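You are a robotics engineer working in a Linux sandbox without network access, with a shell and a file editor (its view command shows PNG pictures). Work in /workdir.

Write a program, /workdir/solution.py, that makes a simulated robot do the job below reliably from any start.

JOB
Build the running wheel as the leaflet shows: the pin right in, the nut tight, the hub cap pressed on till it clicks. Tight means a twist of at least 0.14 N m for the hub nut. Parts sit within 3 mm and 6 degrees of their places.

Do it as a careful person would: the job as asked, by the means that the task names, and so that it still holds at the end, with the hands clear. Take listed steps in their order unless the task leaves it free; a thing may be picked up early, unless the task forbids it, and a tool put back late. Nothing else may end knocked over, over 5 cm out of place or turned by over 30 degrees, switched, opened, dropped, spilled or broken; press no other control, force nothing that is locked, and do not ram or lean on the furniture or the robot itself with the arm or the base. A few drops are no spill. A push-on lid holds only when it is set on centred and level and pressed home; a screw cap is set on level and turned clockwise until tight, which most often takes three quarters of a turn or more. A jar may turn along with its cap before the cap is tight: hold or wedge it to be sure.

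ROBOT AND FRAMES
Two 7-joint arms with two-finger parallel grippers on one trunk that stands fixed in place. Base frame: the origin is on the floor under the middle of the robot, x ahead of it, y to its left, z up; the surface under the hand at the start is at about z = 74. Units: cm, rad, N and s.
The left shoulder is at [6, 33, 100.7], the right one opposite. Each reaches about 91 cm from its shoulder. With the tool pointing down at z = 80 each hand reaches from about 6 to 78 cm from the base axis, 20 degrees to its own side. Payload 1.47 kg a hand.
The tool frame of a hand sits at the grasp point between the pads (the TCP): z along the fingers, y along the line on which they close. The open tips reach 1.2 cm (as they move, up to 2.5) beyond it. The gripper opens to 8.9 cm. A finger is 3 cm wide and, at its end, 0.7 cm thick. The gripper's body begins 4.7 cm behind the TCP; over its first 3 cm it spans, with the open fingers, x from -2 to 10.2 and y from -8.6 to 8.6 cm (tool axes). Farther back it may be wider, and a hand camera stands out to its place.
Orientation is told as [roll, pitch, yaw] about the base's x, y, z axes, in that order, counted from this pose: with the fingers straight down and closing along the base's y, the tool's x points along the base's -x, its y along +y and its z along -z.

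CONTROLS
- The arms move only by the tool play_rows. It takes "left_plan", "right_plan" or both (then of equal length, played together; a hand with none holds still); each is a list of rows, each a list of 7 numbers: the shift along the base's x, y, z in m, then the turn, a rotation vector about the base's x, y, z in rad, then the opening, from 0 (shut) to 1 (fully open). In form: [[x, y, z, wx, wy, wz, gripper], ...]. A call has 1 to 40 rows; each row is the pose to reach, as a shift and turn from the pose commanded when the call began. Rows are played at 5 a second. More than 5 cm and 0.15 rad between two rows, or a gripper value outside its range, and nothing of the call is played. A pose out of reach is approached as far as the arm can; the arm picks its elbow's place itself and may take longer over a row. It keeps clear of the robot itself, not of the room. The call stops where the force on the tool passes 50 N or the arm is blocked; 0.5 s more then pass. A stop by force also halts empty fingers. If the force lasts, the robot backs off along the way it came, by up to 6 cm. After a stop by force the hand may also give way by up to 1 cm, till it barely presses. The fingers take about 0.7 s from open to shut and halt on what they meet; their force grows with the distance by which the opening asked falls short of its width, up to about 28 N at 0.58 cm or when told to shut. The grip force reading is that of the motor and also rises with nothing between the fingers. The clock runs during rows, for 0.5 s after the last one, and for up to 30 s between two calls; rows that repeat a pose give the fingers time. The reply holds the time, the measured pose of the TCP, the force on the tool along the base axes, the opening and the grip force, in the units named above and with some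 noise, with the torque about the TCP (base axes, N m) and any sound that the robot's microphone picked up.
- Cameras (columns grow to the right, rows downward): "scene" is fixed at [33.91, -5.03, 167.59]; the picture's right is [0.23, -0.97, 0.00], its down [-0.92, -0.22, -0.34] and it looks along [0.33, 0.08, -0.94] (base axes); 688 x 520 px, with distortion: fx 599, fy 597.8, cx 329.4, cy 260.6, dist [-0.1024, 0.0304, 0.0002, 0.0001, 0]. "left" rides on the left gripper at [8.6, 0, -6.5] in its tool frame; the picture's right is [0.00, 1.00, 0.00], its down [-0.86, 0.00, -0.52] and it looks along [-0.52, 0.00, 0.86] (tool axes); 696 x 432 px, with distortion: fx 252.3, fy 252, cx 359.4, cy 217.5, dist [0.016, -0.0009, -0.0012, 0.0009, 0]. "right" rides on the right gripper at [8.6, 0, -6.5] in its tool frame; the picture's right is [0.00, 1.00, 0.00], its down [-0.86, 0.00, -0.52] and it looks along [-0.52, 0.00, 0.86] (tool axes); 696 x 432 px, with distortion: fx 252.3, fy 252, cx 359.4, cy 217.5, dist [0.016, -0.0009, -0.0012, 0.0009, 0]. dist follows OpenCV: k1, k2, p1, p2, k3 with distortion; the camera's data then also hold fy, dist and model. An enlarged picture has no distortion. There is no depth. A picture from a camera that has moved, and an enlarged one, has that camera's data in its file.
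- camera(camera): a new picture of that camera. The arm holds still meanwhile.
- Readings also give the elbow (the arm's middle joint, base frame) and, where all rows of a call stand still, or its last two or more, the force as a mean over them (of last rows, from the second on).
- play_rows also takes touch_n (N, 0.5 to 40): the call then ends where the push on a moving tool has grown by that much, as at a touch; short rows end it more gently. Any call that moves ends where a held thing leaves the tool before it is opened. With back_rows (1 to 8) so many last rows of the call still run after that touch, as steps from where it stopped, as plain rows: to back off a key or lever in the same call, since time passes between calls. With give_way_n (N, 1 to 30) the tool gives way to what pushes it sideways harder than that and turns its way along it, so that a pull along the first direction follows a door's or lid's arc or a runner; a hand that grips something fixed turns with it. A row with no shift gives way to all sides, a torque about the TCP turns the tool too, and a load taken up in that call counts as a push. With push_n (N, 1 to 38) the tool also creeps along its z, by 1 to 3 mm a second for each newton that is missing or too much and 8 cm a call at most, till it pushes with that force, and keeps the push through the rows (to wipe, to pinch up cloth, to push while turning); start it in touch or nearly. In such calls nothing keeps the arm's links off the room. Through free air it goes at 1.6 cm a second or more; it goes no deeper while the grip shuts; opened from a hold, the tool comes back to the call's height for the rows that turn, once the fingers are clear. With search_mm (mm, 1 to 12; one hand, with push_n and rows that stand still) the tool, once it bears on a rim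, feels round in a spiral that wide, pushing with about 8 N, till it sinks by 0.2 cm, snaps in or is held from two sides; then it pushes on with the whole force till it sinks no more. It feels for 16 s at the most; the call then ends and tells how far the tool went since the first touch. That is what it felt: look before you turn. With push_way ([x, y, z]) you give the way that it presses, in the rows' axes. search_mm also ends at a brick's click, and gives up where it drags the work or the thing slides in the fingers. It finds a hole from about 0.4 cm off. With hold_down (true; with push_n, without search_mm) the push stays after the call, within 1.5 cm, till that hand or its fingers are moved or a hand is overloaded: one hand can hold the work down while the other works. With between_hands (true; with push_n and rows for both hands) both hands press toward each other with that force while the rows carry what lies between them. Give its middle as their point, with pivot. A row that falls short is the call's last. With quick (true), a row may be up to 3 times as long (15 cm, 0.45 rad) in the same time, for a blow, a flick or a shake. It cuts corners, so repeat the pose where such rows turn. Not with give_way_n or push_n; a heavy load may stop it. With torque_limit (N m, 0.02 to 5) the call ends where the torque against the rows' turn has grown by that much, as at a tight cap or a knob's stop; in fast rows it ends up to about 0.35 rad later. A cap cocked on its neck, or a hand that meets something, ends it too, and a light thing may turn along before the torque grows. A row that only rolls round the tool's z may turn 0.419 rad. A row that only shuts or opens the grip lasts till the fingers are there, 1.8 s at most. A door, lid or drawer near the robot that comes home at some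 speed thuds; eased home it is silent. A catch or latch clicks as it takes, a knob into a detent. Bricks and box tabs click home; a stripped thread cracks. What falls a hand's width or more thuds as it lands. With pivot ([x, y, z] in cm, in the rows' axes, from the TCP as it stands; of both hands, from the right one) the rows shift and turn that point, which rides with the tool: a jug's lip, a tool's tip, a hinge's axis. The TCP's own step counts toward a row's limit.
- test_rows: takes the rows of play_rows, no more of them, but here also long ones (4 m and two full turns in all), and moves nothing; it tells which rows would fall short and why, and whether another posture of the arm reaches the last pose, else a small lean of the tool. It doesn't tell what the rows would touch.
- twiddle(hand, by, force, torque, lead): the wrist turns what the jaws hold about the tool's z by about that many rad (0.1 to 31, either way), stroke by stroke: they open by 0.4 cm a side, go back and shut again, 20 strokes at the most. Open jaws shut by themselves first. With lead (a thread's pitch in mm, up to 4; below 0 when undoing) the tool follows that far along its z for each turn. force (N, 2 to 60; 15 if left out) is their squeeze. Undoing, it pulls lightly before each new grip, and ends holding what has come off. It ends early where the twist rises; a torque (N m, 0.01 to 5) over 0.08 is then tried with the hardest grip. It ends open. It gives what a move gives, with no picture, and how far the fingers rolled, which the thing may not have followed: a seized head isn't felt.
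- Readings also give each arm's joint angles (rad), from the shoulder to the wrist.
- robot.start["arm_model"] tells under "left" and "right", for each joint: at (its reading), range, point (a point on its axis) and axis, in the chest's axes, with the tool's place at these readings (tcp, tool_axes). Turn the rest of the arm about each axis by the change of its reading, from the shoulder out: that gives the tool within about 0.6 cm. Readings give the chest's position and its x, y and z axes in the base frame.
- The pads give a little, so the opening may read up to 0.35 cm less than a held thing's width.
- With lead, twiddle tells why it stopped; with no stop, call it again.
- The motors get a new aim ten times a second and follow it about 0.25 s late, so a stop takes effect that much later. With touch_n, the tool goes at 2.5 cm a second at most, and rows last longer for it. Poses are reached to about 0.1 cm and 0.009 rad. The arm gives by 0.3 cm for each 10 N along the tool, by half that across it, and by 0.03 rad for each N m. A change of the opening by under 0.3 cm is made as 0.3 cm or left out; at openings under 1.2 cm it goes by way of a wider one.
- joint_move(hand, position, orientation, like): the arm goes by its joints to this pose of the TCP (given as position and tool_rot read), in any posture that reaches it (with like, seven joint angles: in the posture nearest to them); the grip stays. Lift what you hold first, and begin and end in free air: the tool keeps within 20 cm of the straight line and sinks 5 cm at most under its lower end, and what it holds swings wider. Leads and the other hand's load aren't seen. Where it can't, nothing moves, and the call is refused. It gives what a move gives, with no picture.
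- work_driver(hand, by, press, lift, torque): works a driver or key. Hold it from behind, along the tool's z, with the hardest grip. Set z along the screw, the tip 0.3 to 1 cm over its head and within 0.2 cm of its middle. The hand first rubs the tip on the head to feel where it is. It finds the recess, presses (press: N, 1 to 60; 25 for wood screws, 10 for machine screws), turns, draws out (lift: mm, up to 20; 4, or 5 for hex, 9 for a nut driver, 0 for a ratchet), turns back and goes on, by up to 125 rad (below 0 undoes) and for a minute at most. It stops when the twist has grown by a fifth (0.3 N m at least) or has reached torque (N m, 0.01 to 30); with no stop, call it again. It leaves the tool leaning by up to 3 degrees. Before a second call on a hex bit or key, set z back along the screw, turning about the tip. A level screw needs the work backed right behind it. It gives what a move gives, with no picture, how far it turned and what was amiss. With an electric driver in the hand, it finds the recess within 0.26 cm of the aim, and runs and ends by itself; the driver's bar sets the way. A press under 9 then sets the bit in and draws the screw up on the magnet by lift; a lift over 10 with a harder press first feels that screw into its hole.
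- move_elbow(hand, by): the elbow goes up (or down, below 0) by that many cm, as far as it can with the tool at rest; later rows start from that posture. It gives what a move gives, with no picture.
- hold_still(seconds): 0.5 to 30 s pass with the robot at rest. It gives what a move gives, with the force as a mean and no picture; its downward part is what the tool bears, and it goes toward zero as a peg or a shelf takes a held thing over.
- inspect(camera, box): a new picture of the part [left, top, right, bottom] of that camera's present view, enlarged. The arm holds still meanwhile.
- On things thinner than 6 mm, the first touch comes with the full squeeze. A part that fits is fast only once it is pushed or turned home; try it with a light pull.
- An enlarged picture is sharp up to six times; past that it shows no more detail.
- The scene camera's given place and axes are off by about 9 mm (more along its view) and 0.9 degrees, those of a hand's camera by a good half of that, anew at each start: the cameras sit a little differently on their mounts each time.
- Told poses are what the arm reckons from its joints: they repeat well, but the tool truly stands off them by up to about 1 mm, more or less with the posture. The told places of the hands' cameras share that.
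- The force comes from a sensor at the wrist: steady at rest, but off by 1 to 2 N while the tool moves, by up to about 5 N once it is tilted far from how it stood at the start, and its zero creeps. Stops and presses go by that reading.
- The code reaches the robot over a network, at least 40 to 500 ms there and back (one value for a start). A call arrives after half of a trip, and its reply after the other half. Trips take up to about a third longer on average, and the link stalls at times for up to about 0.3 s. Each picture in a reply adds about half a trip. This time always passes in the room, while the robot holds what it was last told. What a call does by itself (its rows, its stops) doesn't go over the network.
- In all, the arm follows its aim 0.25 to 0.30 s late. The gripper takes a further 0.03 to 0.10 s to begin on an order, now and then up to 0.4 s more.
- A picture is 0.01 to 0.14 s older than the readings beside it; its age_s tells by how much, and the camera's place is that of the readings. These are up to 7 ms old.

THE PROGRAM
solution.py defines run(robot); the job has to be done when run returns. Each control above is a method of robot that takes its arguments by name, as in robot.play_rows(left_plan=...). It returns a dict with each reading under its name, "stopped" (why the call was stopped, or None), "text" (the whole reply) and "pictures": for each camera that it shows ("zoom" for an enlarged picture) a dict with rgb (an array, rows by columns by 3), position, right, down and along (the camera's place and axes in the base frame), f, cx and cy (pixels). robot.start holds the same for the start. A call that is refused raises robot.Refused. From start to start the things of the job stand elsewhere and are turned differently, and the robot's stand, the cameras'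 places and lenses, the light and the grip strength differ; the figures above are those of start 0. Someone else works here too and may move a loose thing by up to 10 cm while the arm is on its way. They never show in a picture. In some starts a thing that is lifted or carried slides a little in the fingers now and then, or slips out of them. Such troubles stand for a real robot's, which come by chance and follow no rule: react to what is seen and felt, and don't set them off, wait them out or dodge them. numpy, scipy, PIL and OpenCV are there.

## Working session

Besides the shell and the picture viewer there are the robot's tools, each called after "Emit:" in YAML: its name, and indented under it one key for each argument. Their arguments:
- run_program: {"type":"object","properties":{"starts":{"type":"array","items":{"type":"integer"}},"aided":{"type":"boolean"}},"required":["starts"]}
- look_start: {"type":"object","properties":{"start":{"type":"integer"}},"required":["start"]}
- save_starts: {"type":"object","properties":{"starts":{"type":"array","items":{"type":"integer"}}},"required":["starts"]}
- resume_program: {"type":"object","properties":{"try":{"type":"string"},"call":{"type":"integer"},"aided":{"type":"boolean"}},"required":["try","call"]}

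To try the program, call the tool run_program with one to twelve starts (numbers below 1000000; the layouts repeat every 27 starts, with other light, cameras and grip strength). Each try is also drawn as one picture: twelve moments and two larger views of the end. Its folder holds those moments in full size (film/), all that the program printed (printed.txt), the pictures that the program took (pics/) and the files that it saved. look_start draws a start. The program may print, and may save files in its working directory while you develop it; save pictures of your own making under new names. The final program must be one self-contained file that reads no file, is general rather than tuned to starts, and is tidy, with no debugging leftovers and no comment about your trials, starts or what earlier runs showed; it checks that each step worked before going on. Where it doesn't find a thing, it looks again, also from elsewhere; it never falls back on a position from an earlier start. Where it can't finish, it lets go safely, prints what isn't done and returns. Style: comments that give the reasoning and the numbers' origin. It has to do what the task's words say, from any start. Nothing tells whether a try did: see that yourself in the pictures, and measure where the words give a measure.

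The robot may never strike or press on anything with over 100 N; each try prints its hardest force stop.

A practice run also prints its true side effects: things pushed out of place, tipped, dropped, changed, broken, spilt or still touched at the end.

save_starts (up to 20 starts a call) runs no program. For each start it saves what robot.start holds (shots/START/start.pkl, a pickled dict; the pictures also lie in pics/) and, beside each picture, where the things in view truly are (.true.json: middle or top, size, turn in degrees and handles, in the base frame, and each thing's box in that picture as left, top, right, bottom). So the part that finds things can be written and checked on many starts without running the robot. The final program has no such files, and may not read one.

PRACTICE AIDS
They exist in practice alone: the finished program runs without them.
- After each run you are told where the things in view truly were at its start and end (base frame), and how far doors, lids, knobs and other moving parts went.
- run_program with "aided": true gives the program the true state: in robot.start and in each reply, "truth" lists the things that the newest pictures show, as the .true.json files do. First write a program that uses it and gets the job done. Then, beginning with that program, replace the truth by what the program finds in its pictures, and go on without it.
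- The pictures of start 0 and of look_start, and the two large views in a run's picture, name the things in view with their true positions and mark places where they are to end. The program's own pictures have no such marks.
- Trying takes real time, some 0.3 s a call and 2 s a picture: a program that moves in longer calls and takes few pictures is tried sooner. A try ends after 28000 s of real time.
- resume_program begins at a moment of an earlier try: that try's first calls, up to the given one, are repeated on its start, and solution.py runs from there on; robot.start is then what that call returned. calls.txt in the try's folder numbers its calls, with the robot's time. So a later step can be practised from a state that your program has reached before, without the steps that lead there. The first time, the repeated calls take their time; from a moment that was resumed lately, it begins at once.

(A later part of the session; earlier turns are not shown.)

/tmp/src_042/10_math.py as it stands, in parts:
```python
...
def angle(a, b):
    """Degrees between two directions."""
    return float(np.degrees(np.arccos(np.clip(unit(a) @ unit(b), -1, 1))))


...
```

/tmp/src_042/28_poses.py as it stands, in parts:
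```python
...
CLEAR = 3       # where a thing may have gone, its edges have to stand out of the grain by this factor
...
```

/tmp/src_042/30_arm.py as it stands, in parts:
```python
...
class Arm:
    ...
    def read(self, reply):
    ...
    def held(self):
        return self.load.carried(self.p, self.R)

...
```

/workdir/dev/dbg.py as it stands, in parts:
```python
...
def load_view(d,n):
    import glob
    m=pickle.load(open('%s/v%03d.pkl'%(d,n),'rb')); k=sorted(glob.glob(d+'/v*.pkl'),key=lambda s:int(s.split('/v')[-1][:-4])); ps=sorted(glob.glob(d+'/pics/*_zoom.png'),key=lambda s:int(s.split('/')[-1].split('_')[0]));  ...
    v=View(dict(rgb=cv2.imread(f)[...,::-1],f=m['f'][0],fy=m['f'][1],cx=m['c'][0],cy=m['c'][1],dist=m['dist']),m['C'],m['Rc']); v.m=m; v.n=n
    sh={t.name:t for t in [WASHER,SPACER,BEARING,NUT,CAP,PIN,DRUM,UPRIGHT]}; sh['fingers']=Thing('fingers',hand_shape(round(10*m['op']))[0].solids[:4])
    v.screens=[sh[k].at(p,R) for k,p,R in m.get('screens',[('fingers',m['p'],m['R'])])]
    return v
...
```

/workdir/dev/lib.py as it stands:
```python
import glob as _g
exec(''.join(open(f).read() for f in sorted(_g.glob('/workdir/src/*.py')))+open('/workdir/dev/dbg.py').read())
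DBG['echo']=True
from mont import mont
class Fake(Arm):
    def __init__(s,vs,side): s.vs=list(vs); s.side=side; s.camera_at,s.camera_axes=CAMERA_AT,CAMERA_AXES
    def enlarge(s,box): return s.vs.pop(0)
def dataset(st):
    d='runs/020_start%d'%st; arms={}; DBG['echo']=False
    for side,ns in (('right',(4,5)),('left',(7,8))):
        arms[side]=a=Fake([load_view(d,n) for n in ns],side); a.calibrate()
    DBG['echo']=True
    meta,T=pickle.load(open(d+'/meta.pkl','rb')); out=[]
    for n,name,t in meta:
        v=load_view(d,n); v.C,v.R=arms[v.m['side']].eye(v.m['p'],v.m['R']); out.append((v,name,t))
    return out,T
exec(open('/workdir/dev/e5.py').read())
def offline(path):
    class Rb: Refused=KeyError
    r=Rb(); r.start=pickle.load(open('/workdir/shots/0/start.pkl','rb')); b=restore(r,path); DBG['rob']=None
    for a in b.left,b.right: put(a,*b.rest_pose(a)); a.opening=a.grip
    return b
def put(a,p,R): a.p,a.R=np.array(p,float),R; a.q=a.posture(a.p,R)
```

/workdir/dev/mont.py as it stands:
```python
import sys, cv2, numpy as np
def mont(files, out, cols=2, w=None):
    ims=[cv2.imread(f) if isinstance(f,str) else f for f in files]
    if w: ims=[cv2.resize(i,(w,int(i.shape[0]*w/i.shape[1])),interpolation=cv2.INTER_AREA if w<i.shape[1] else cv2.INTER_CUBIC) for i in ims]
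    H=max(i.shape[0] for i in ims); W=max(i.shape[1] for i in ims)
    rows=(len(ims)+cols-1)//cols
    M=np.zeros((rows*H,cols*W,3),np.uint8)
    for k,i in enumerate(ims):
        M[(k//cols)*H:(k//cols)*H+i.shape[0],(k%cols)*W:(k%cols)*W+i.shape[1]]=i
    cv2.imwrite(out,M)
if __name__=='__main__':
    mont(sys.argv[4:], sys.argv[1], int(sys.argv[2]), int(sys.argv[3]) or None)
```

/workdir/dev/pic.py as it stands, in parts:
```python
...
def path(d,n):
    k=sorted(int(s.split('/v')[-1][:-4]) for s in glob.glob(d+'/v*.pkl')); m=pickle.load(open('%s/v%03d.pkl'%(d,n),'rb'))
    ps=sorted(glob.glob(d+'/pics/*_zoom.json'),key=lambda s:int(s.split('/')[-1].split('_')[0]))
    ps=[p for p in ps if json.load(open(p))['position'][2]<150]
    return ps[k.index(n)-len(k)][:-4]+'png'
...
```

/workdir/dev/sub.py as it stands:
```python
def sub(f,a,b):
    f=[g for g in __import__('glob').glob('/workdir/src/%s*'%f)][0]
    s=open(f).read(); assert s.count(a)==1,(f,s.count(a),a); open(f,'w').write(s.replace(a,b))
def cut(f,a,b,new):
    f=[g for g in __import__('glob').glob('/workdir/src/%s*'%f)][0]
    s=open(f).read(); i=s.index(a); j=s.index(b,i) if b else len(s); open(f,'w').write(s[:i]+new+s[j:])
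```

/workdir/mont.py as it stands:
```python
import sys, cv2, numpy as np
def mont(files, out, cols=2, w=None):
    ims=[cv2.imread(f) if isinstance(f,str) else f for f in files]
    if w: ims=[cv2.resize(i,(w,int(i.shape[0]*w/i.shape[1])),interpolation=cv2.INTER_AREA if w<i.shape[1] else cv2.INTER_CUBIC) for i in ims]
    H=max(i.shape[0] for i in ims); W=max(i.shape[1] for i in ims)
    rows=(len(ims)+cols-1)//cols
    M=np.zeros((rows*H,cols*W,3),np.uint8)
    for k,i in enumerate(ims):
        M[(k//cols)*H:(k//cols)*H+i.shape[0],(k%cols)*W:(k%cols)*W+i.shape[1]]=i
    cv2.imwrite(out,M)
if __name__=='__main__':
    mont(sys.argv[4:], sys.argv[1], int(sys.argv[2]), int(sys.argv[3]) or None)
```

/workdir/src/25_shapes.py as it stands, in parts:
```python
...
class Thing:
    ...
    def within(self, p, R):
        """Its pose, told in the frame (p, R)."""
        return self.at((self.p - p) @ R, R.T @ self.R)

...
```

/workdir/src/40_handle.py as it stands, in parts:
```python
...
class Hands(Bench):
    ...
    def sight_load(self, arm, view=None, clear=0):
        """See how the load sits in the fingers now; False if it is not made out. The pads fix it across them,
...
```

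```bash
cd /workdir && L(){ echo "== $1"; awk -F'[][]' -v a=$2 -v b=$3 '$2+0>=a && $2+0<=b' runs/044_start$1/log.txt | grep -v '\] go \|SAVED\|\] grip\|\] above\|\] examine\|SEAT' | sed -E 's/ +/ /g; s/goal.*\] ([0-9.]+) \[.*\] /op \1 /; s/T washer[^;]*; spacer[^;]*;/T/; s/turned \[ ?[-0-9.]+ +([-0-9.]+) +[-0-9.]+ ?\]/tilt \1/' | cut -c1-${4:-135}; }; L 5401 800 836; echo; for s in 044_start{8106,8126,8107,5404,5422,5401,5407,5425,5410,5412,5419,5423}; do echo -n "${s:9}: "; grep -h "first touch" runs/$s/moves.txt | sed -E 's/^\[([0-9]+)\].*first touch: (\[[^]]*\])( \| stopped in row . .right hand.: (.{12}))?.*/\1\2\4;/' | tr -d '\n' | sed 's/, /,/g'; echo; done
```

```text
== 5401
[803] FORCED MISS cap 0.25 -0.04
[804] advance -6.20 4 short 0.29 [ 0.5 0.5 -1.2]
[805] cap 12 0.73 [-8.63 -2.81 2.32] [69.74 9.26 90.89] [4.99 0.11 5.25] 0
[806] T upright [65.1, 9.3, 83.2] -91.0 89 ; nut [62.9, 9.3, 88.6] 89.0 89 ; cap [56.5, 9.6, 88.9] 90.0 86
[807] cap 18 0.77 [-15. -4.91 5.3 ] [69.95 9.34 90.91] [9.31 0.61 5.21] 0
[808] T upright [65.2, 9.4, 83.3] -91.0 88 ; nut [63.1, 9.5, 88.7] 88.0 88 ; cap [56.8, 9.8, 89.0] 89.0 86
[809] cap 24 0.83 [-20.4 -5.71 7.71] [70.15 9.44 90.97] [13.47 0.6 5.33] 0
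[810] T upright [65.4, 9.4, 83.4] -91.0 88 ; nut [63.4, 9.6, 88.7] 87.0 88 ; cap [57.0, 9.9, 89.1] 89.0 86
[816] advance -7.00 4 short 0.02 [ 1.3 0.8 -1. ]
[816] nose -0.68
[817] press 18 0.74 [-13.22 -3.92 4.02] [69.94 9.42 90.89] [8.61 0.84 5. ] 0
[818] T upright [65.3, 9.5, 83.2] -91.0 89 ; nut [63.1, 9.6, 88.6] 88.0 89
[819] press 24 0.80 [-20.94 -5.98 7.12] [70.15 9.54 90.93] [13.83 1.09 5.26] 0
[820] T upright [65.5, 9.6, 83.3] -92.0 88 ; nut [63.4, 9.7, 88.7] 87.0 88
[821] press 28 0.81 [-25.13 -6.58 9.05] [70.28 9.61 90.92] [16.61 1.52 5.69] 0
[822] T upright [65.6, 9.7, 83.3] -92.0 88 ; nut [63.5, 9.8, 88.7] 87.0 88
[823] press 32 0.86 [-29.17 -7.14 10.29] [70.42 9.68 90.95] [19.78 1.73 5.39] 0
[824] T upright [65.8, 9.8, 83.4] -93.0 88 ; nut [63.7, 10.0, 88.7] 86.0 88
[825] press 35 0.88 [-32.21 -7.12 10.89] [70.55 9.75 90.96] [22.41 1.67 5.28] 0
[826] T upright [65.9, 9.9, 83.4] -93.0 88 ; nut [63.9, 10.1, 88.7] 85.0 88
[827] press 38 0.88 [-35.1 -7.02 11.57] [70.67 9.81 90.97] [24.74 2.2 5.5 ] 0
[828] T upright [66.1, 10.0, 83.4] -94.0 88 ; nut [64.0, 10.2, 88.7] 85.0 88
[834] TROUBLE the cap did not click

8106: 
8126: 177[6.02,-0.03,0.07]it sank and ;248[0.15,-0.24,0.14];676[0.28,0.02,0.44];
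8107: 171[0.16,-0.16,0.19];419[0.54,-0.04,0.3];
5404: 203[6.23,0.16,0.29]it sank and ;251[0.32,0.22,0.12];309[0.07,-0.73,0.21];438[4.02,0.03,0.09]it sank and ;493[-0.13,-0.17,0.34];570[2.77,-0.21,0.1]it sank and ;652[1.56,0.19,0.15]it sank and ;725[0.83,0.24,0.14]it sank and ;
5422: 201[6.2,-0.01,0.41]it sank and ;247[6.06,-0.2,0.38]it sank and ;572[3.53,-0.13,0.45]it sank and ;
5401: 262[3.64,0.16,-0.16]it sank and ;309[6.06,-0.15,-0.1]it sank and ;360[0.03,-0.7,0.1];565[0.04,-0.65,0.05];650[0.21,0.24,0.08];
5407: 177[6.24,-0.04,-0.39]it sank and ;251[6.06,-0.16,-0.55]it sank and ;
5425: 221[6.16,0.14,0.47]it sank and ;267[6.07,-0.01,0.4]it sank and ;320[-0.04,-0.19,1.13];556[0.52,0.01,0.07];
5410: 212[0.15,-0.08,-0.05];227[5.55,-0.07,0.24]it sank and ;334[5.97,0.05,-0.57]it sank and ;
5412: 275[0.51,-0.66,-0.39];332[6.08,-0.15,-0.63]it sank and ;629[0.49,-0.45,0.16];748[0.26,-0.19,0.52];813[1.71,-0.42,-0.48]it sank and ;883[0.91,0.07,-0.6]it sank and ;
5419: 182[5.24,-0.16,-0.53]it sank and ;230[6.04,-0.12,-0.73]it sank and ;389[4.1,0.0,0.2]it sank and ;
5423: 238[6.16,0.22,-0.65]it sank and ;343[5.8,0.17,-0.59]it sank and ;634[4.19,-0.23,0.42]it sank and ;
```

```bash
cd /workdir && L(){ echo "== $1"; awk -F'[][]' -v a=$2 -v b=$3 '$2+0>=a && $2+0<=b' runs/044_start$1/log.txt | grep -v '\] go \|SAVED\|SEAT' | sed -E 's/ +/ /g; s/goal.*\] ([0-9.]+) \[.*\] /op \1 /; s/T washer[^;]*; spacer[^;]*;/T/; s/turned \[ ?[-0-9.]+ +([-0-9.]+) +[-0-9.]+ ?\]/tilt \1/' | cut -c1-${4:-135}; }; L 5401 770 803; M(){ awk -F'[][]' -v a=$2 -v b=$3 '$2+0>=a && $2+0<=b' runs/044_start$1/moves.txt | sed -E 's/ +/ /g; s/ y\[[^]]*\]//; s/ q\[[^]]*\] el\[[^]]*\]//; s/ LF\[[^]]*\]//; s/ T\[[^]]*\]//; s/ Lp\[[^]]*\]/ /' | cut -c1-${4:-170}; }; M 5401 796 805; echo; M 5410 334 341; L 5410 342 351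; ls runs/044_start5401/f79*.jpg runs/044_start5401/f78*.jpg runs/044_start5401/f80*.jpg
```

```text
== 5401
[772] advance -5.40 5 short 0.80 [ 1. 0.7 -1.3]
[772] nut home 0.10
[779] examine cap [ 37.14 -15.92 74.88] tilt 0.0 yaw 0.0 share 0.96 err [-0.06 -0.02 0.08] (true tilt 0 yaw 125.0)
[779] grip cap z [-0. 0. -1.] y [ 0.34 -0.94 -0. ] depth 0.40 gap 1.40
[783] above cap [ 37.17 -15.89 74.82] tilt 0.0 yaw -0.0 share 0.99 err [-0.03 0.01 0.02] (true tilt 0 yaw 125.0)
[792] load cap [-0.02 -0.01 2.05] moved [ 0. -0.01 -0.01] tilt 2.52 share 0.91 op 1.48 n 1
[792] refused 2.56
[799] load cap [-0.02 0. 2.06] moved [-0.01 0.02 0. ] tilt 1.61 share 0.92 op 1.48 n 1
[799] tip [-0.04 -0.06 0.09] 0.80 [60.94 9.24 88.45]
[803] FORCED MISS cap 0.25 -0.04
[797] 1495.5 r p[56.11 9.24 88.49] z[ 1. 0. -0.05] op 1.48 F[ 1.3 0.9 -0.4] 
[798] 1496.8 r p[56.09 9.23 88.51] z[ 1. 0. -0.05] op 1.48 F[ 1.4 0.9 -0.6] 
[800] 1498.9 r p[57.61 9.28 88.58] z[ 1. 0.01 -0.08] op 1.48 F[ 1.4 0.9 -0.9] 
[801] 1499.8 r p[57.62 9.16 88.71] z[ 1. 0.01 -0.09] op 1.48 F[ 1.3 0.8 -0.8] 
[802] 1500.8 r p[57.57 9.28 88.62] z[ 1. 0.01 -0.08] op 1.48 F[ 1.4 0.7 -1.3] 
[803] 1501.8 r p[57.55 9.51 88.67] z[ 1. 0.01 -0.08] op 1.48 F[ 1.6 0.7 -0.8] 
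[804] 1504.4 r p[58.72 9.5 88.61] z[ 1. 0.01 -0.08] op 1.48 F[ 0.5 0.5 -1.2] stopped in row 8 (right hand): the force on the tool changed by as much as was asked; the com
[805] 1506.4 r p[59.04 9.63 88.7 ] z[ 1. 0.01 -0.07] op 1.48 F[-8.63 -2.81 2.32] 

[334] 528.4 r p[64.52 9.76 87.39] z[ 1. -0.01 -0.04] op 1.52 F[-2.63 0.85 1.83] the right tool went since the first touch: [5.97, 0.05, -0.57] | stopped in row 2 (right h
[335] 529.6 r p[64.51 9.77 87.39] z[ 1. -0.01 -0.04] op 1.52 F[-0.35 0.56 1.76] 
[337] 531.1 r p[64.56 9.84 87.4 ] z[ 1. -0. -0.04] op 2.44 F[-0.32 1.68 1.6 ] 
[338] 533.2 r p[57.6 9.73 87.44] z[ 1. -0. -0.04] op 2.44 F[1.5 1.3 1.6] 
[339] 534.5 r p[57.6 9.73 87.45] z[ 1. -0. -0.04] op 0.00 F[1.52 1.41 1.6 ] 
[340] 535.5 r p[57.61 9.52 88.46] z[ 1. -0. -0.01] op 0.00 F[1.6 1.1 1.6] 
[341] 536.5 r p[57.73 9.46 88.46] z[ 1. -0. -0.01] op 0.00 F[1.5 1.3 1.4] 
== 5410
[342] advance -5.80 3 short 1.36 [0.9 0.7 1.4]
[346] advance -1.60 5 short 0.01 [1.4 1.3 1.6]
[346] home spacer -0.69 [69.42 9.17 90.94]
[347] T washer [67.3, 9.2, 88.5] -91.0 89
[351] TROUBLE the spacer has fallen
runs/044_start5401/f783.jpg
runs/044_start5401/f792.jpg
runs/044_start5401/f796.jpg
runs/044_start5401/f799.jpgls: cannot access 'runs/044_start5401/f80*.jpg': No such file or directory
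```

```bash
cd /workdir && rm -f v/a.png; python3 -c "
from mont import mont
d='runs/044_start5401/'
mont([d+'f792.jpg',d+'f799.jpg','runs/044_start5422/f296.jpg','runs/044_start5407/f299.jpg','runs/044_start5412/f698.jpg','runs/044_start5410/f336.jpg'],'v/a.png',3,600)";  awk -F'[][]' '$2+0>=784 && $2+0<=795' runs/044_start5401/moves.txt | sed -E 's/ +/ /g; s/ y\[[^]]*\]//; s/ q\[[^]]*\] el\[[^]]*\]//; s/ LF\[[^]]*\]//; s/ T\[[^]]*\]//; s/ Lp\[[^]]*\]/ /' | cut -c1-130
```

```text
[784] 1476.2 r p[ 37.16 -15.8 80.4 ] z[ 0. -0. -1.] op 3.20 F[ 0.8 -0.9 -0.2] 
[785] 1478.4 r p[ 37.18 -15.95 77. ] z[-0. 0.01 -1. ] op 3.20 F[ 1.2 -1. -0.1] 
[786] 1479.3 r p[ 37.13 -15.87 77.01] z[ 0. -0. -1.] op 3.20 F[ 1.4 -1. 0.1] 
[787] 1480.3 r p[ 37.22 -15.88 76.9 ] z[ 0. -0. -1.] op 3.20 F[ 1.1 -0.9 0. ] 
[788] 1481.7 r p[ 37.18 -15.87 76.89] z[ 0. -0. -1.] op 1.76 F[ 1.07 -1.13 0.07] 
[789] 1483.1 r p[ 37.21 -15.84 78.38] z[ 0. -0. -1.] op 1.76 F[ 1. -0.9 -0.1] 
[790] 1484.7 r p[ 37.17 -15.85 84.88] z[ 0. -0. -1.] op 1.40 F[ 0.8 -0.8 -0.3] 
[791] 1486.0 r p[ 37.17 -15.86 84.85] z[ 0. -0. -1.] op 1.48 F[ 0.87 -0.86 -0.21] 
[793] 1488.4 r p[ 33.2 -15.85 92.88] z[ 0. -0. -1.] op 1.48 F[ 1.3 -1. 0. ] 
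[794] 1492.5 r p[51.19 9.25 85.59] z[ 1. 0. -0.05] op 1.48 F[ 1.4 0.6 -1. ] 
[795] 1493.7 r p[51.18 9.26 85.59] z[ 1. 0. -0.05] op 1.48 F[ 1.51 0.49 -0.94] 
```

View /workdir/v/a.png

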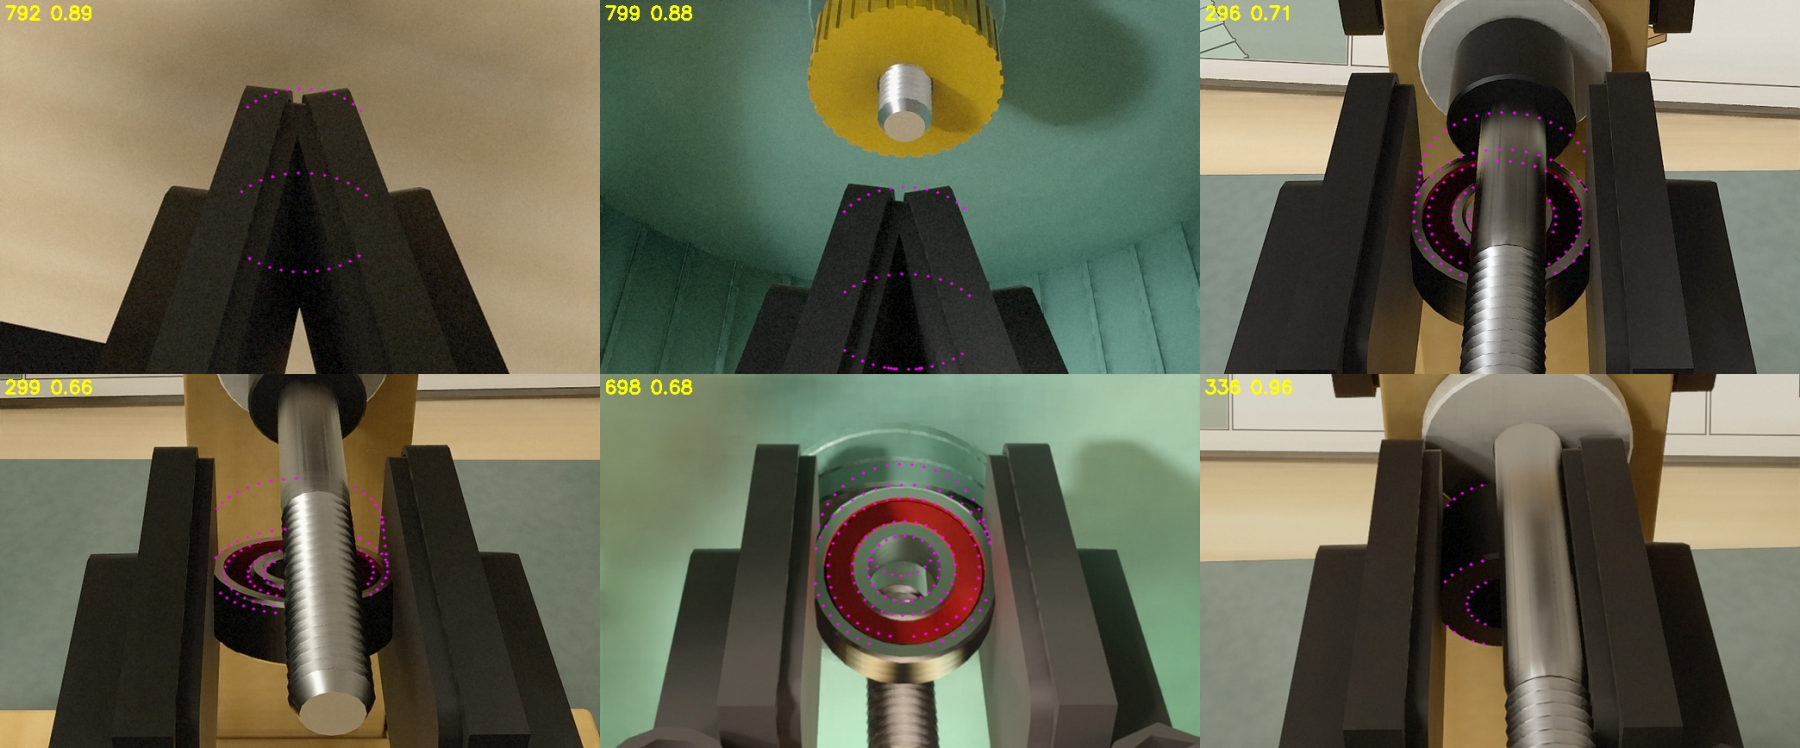

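```bash
cd /workdir
cat > /tmp/ed.py <<'E'
import sys; sys.path.insert(0,'dev')
from sub import sub, cut
sub('40','def sight_load(self, arm, view=None, clear=0):','def sight_load(self, arm, view=None, flips=()):')
sub('40',', sweep=[0, 0, slide] if slide else None, clear=clear)',', sweep=[0, 0, slide] if slide else None, clear=CLEAR * bool(flips))')
sub('40','(0, 4, -4, 9, -9, 16, -16), ways','(0, 4, -4, 9, -9, 16, -16, *flips), ways')
sub('40','- 0.05 / size * angle(seen.R[:, 2], held.R[:, 2])','- 0.05 / size * min(angle(seen.R[:, 2], held.R[:, 2]), PEN)')
E
python3 /tmp/ed.py; cat > dev/t24.py <<'E'
import sys; sys.path.insert(0,'/workdir/dev'); sys.path.insert(0,'/workdir')
import lib,re; from lib import *
lib.PEN=16
R={}
def dl(arm,seen,share,n): R['s']=share; R['a']=angle(seen.R[:,2],arm.held().R[:,2]); R['n']=n
lib.dbg=lambda *a:None; lib.dbg_load=dl
for st in sys.argv[1:]:
    d='/workdir/runs/044_start'+st; log=open(d+'/log.txt').read().split('\n'); out=[]
    for k,l in enumerate(log):
        if 'SAVED s_' in l: name=l.split()[-1]
        if '] remedy' in l and '] load' in log[k+1] and 'drum' not in name:
            n=int(log[k+1][1:].split(']')[0]); v=load_view(d,n); b=offline(d+'/%s.pkl'%name); b.holding=0
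            a=b.right; a.p,a.R,a.opening=v.m['p'],v.m['R'],v.m['op']; a.load=v.screens[1].within(a.p,a.R); a.width=a.opening
            t=re.findall(r'bearing \[[^]]*\] \S+ (\S+)',log[k-1]) if 'bearing' in name else ''
            b.sight_load(a,v,(45,-45,70,-70,90,-90))
            out.append('%d%s:%.0f/%.2f%s'%(n,name[2],R['a'],R['s'],'(T%s)'%t[0] if t else ''))
    print(st,' '.join(out),flush=True)
E
python3 dev/t24.py 8106 8126 8107 5404 5422 5401 > /tmp/o1 & python3 dev/t24.py 5407 5425 5410 5412 5419 5423 > /tmp/o2; wait; cat /tmp/o1 /tmp/o2
```

```text
8106 309b:0/0.89(T91) 504b:1/0.81(T90)
8126 179w:0/0.88 250s:0/0.85 404b:1/0.78(T89) 609b:0/0.87(T90) 678w:1/0.75
8107 173w:0/0.79 294b:1/0.77(T89) 472b:0/0.78(T91)
5404 205w:0/0.81 253s:1/0.75 308b:9/0.71(T98) 311b:0/0.88(T[) 315b:1/0.74(T91) 492b:3/0.75(T89) 495b:1/0.82(T[) 499b:1/0.70(T90) 572w:0/0.91 654n:0/0.79 727c:0/0.91
5422 203w:1/0.12 249s:0/0.26 296b:2/0.06(T178) 435b:0/0.15(T89)
5401 264w:0/0.86 311s:1/0.87 359b:2/0.82(T89) 362b:1/0.80(T[-0.03) 366b:14/0.58(T88) 564b:2/0.73(T89) 567b:1/0.83(T[) 571b:9/0.63(T89) 652w:0/0.86
5407 179w:0/1.00 253s:1/0.50 299b:0/0.05(T155) 421b:0/0.05(T157)
5425 223w:0/1.00 269s:1/0.37 319b:1/0.04(T70) 322b:1/0.14(T[-0.01) 326b:0/0.13(T78) 611b:1/0.15(T38)
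5410 214w:1/0.12 229w:1/0.32 336s:39/0.52
5412 277w:15/0.63 334s:1/0.84 383b:4/0.61(T7) 508b:2/0.80(T91) 698b:69/0.63(T20) 750w:6/0.81 815n:1/0.79 885c:2/0.82
5419 184w:1/0.06 232s:1/0.16 282b:3/0.51(T80) 445b:4/0.22(T92)
5423 240w:1/0.13 345s:45/0.19 390b:0/0.09(T130) 508b:0/0.24(T89)
```

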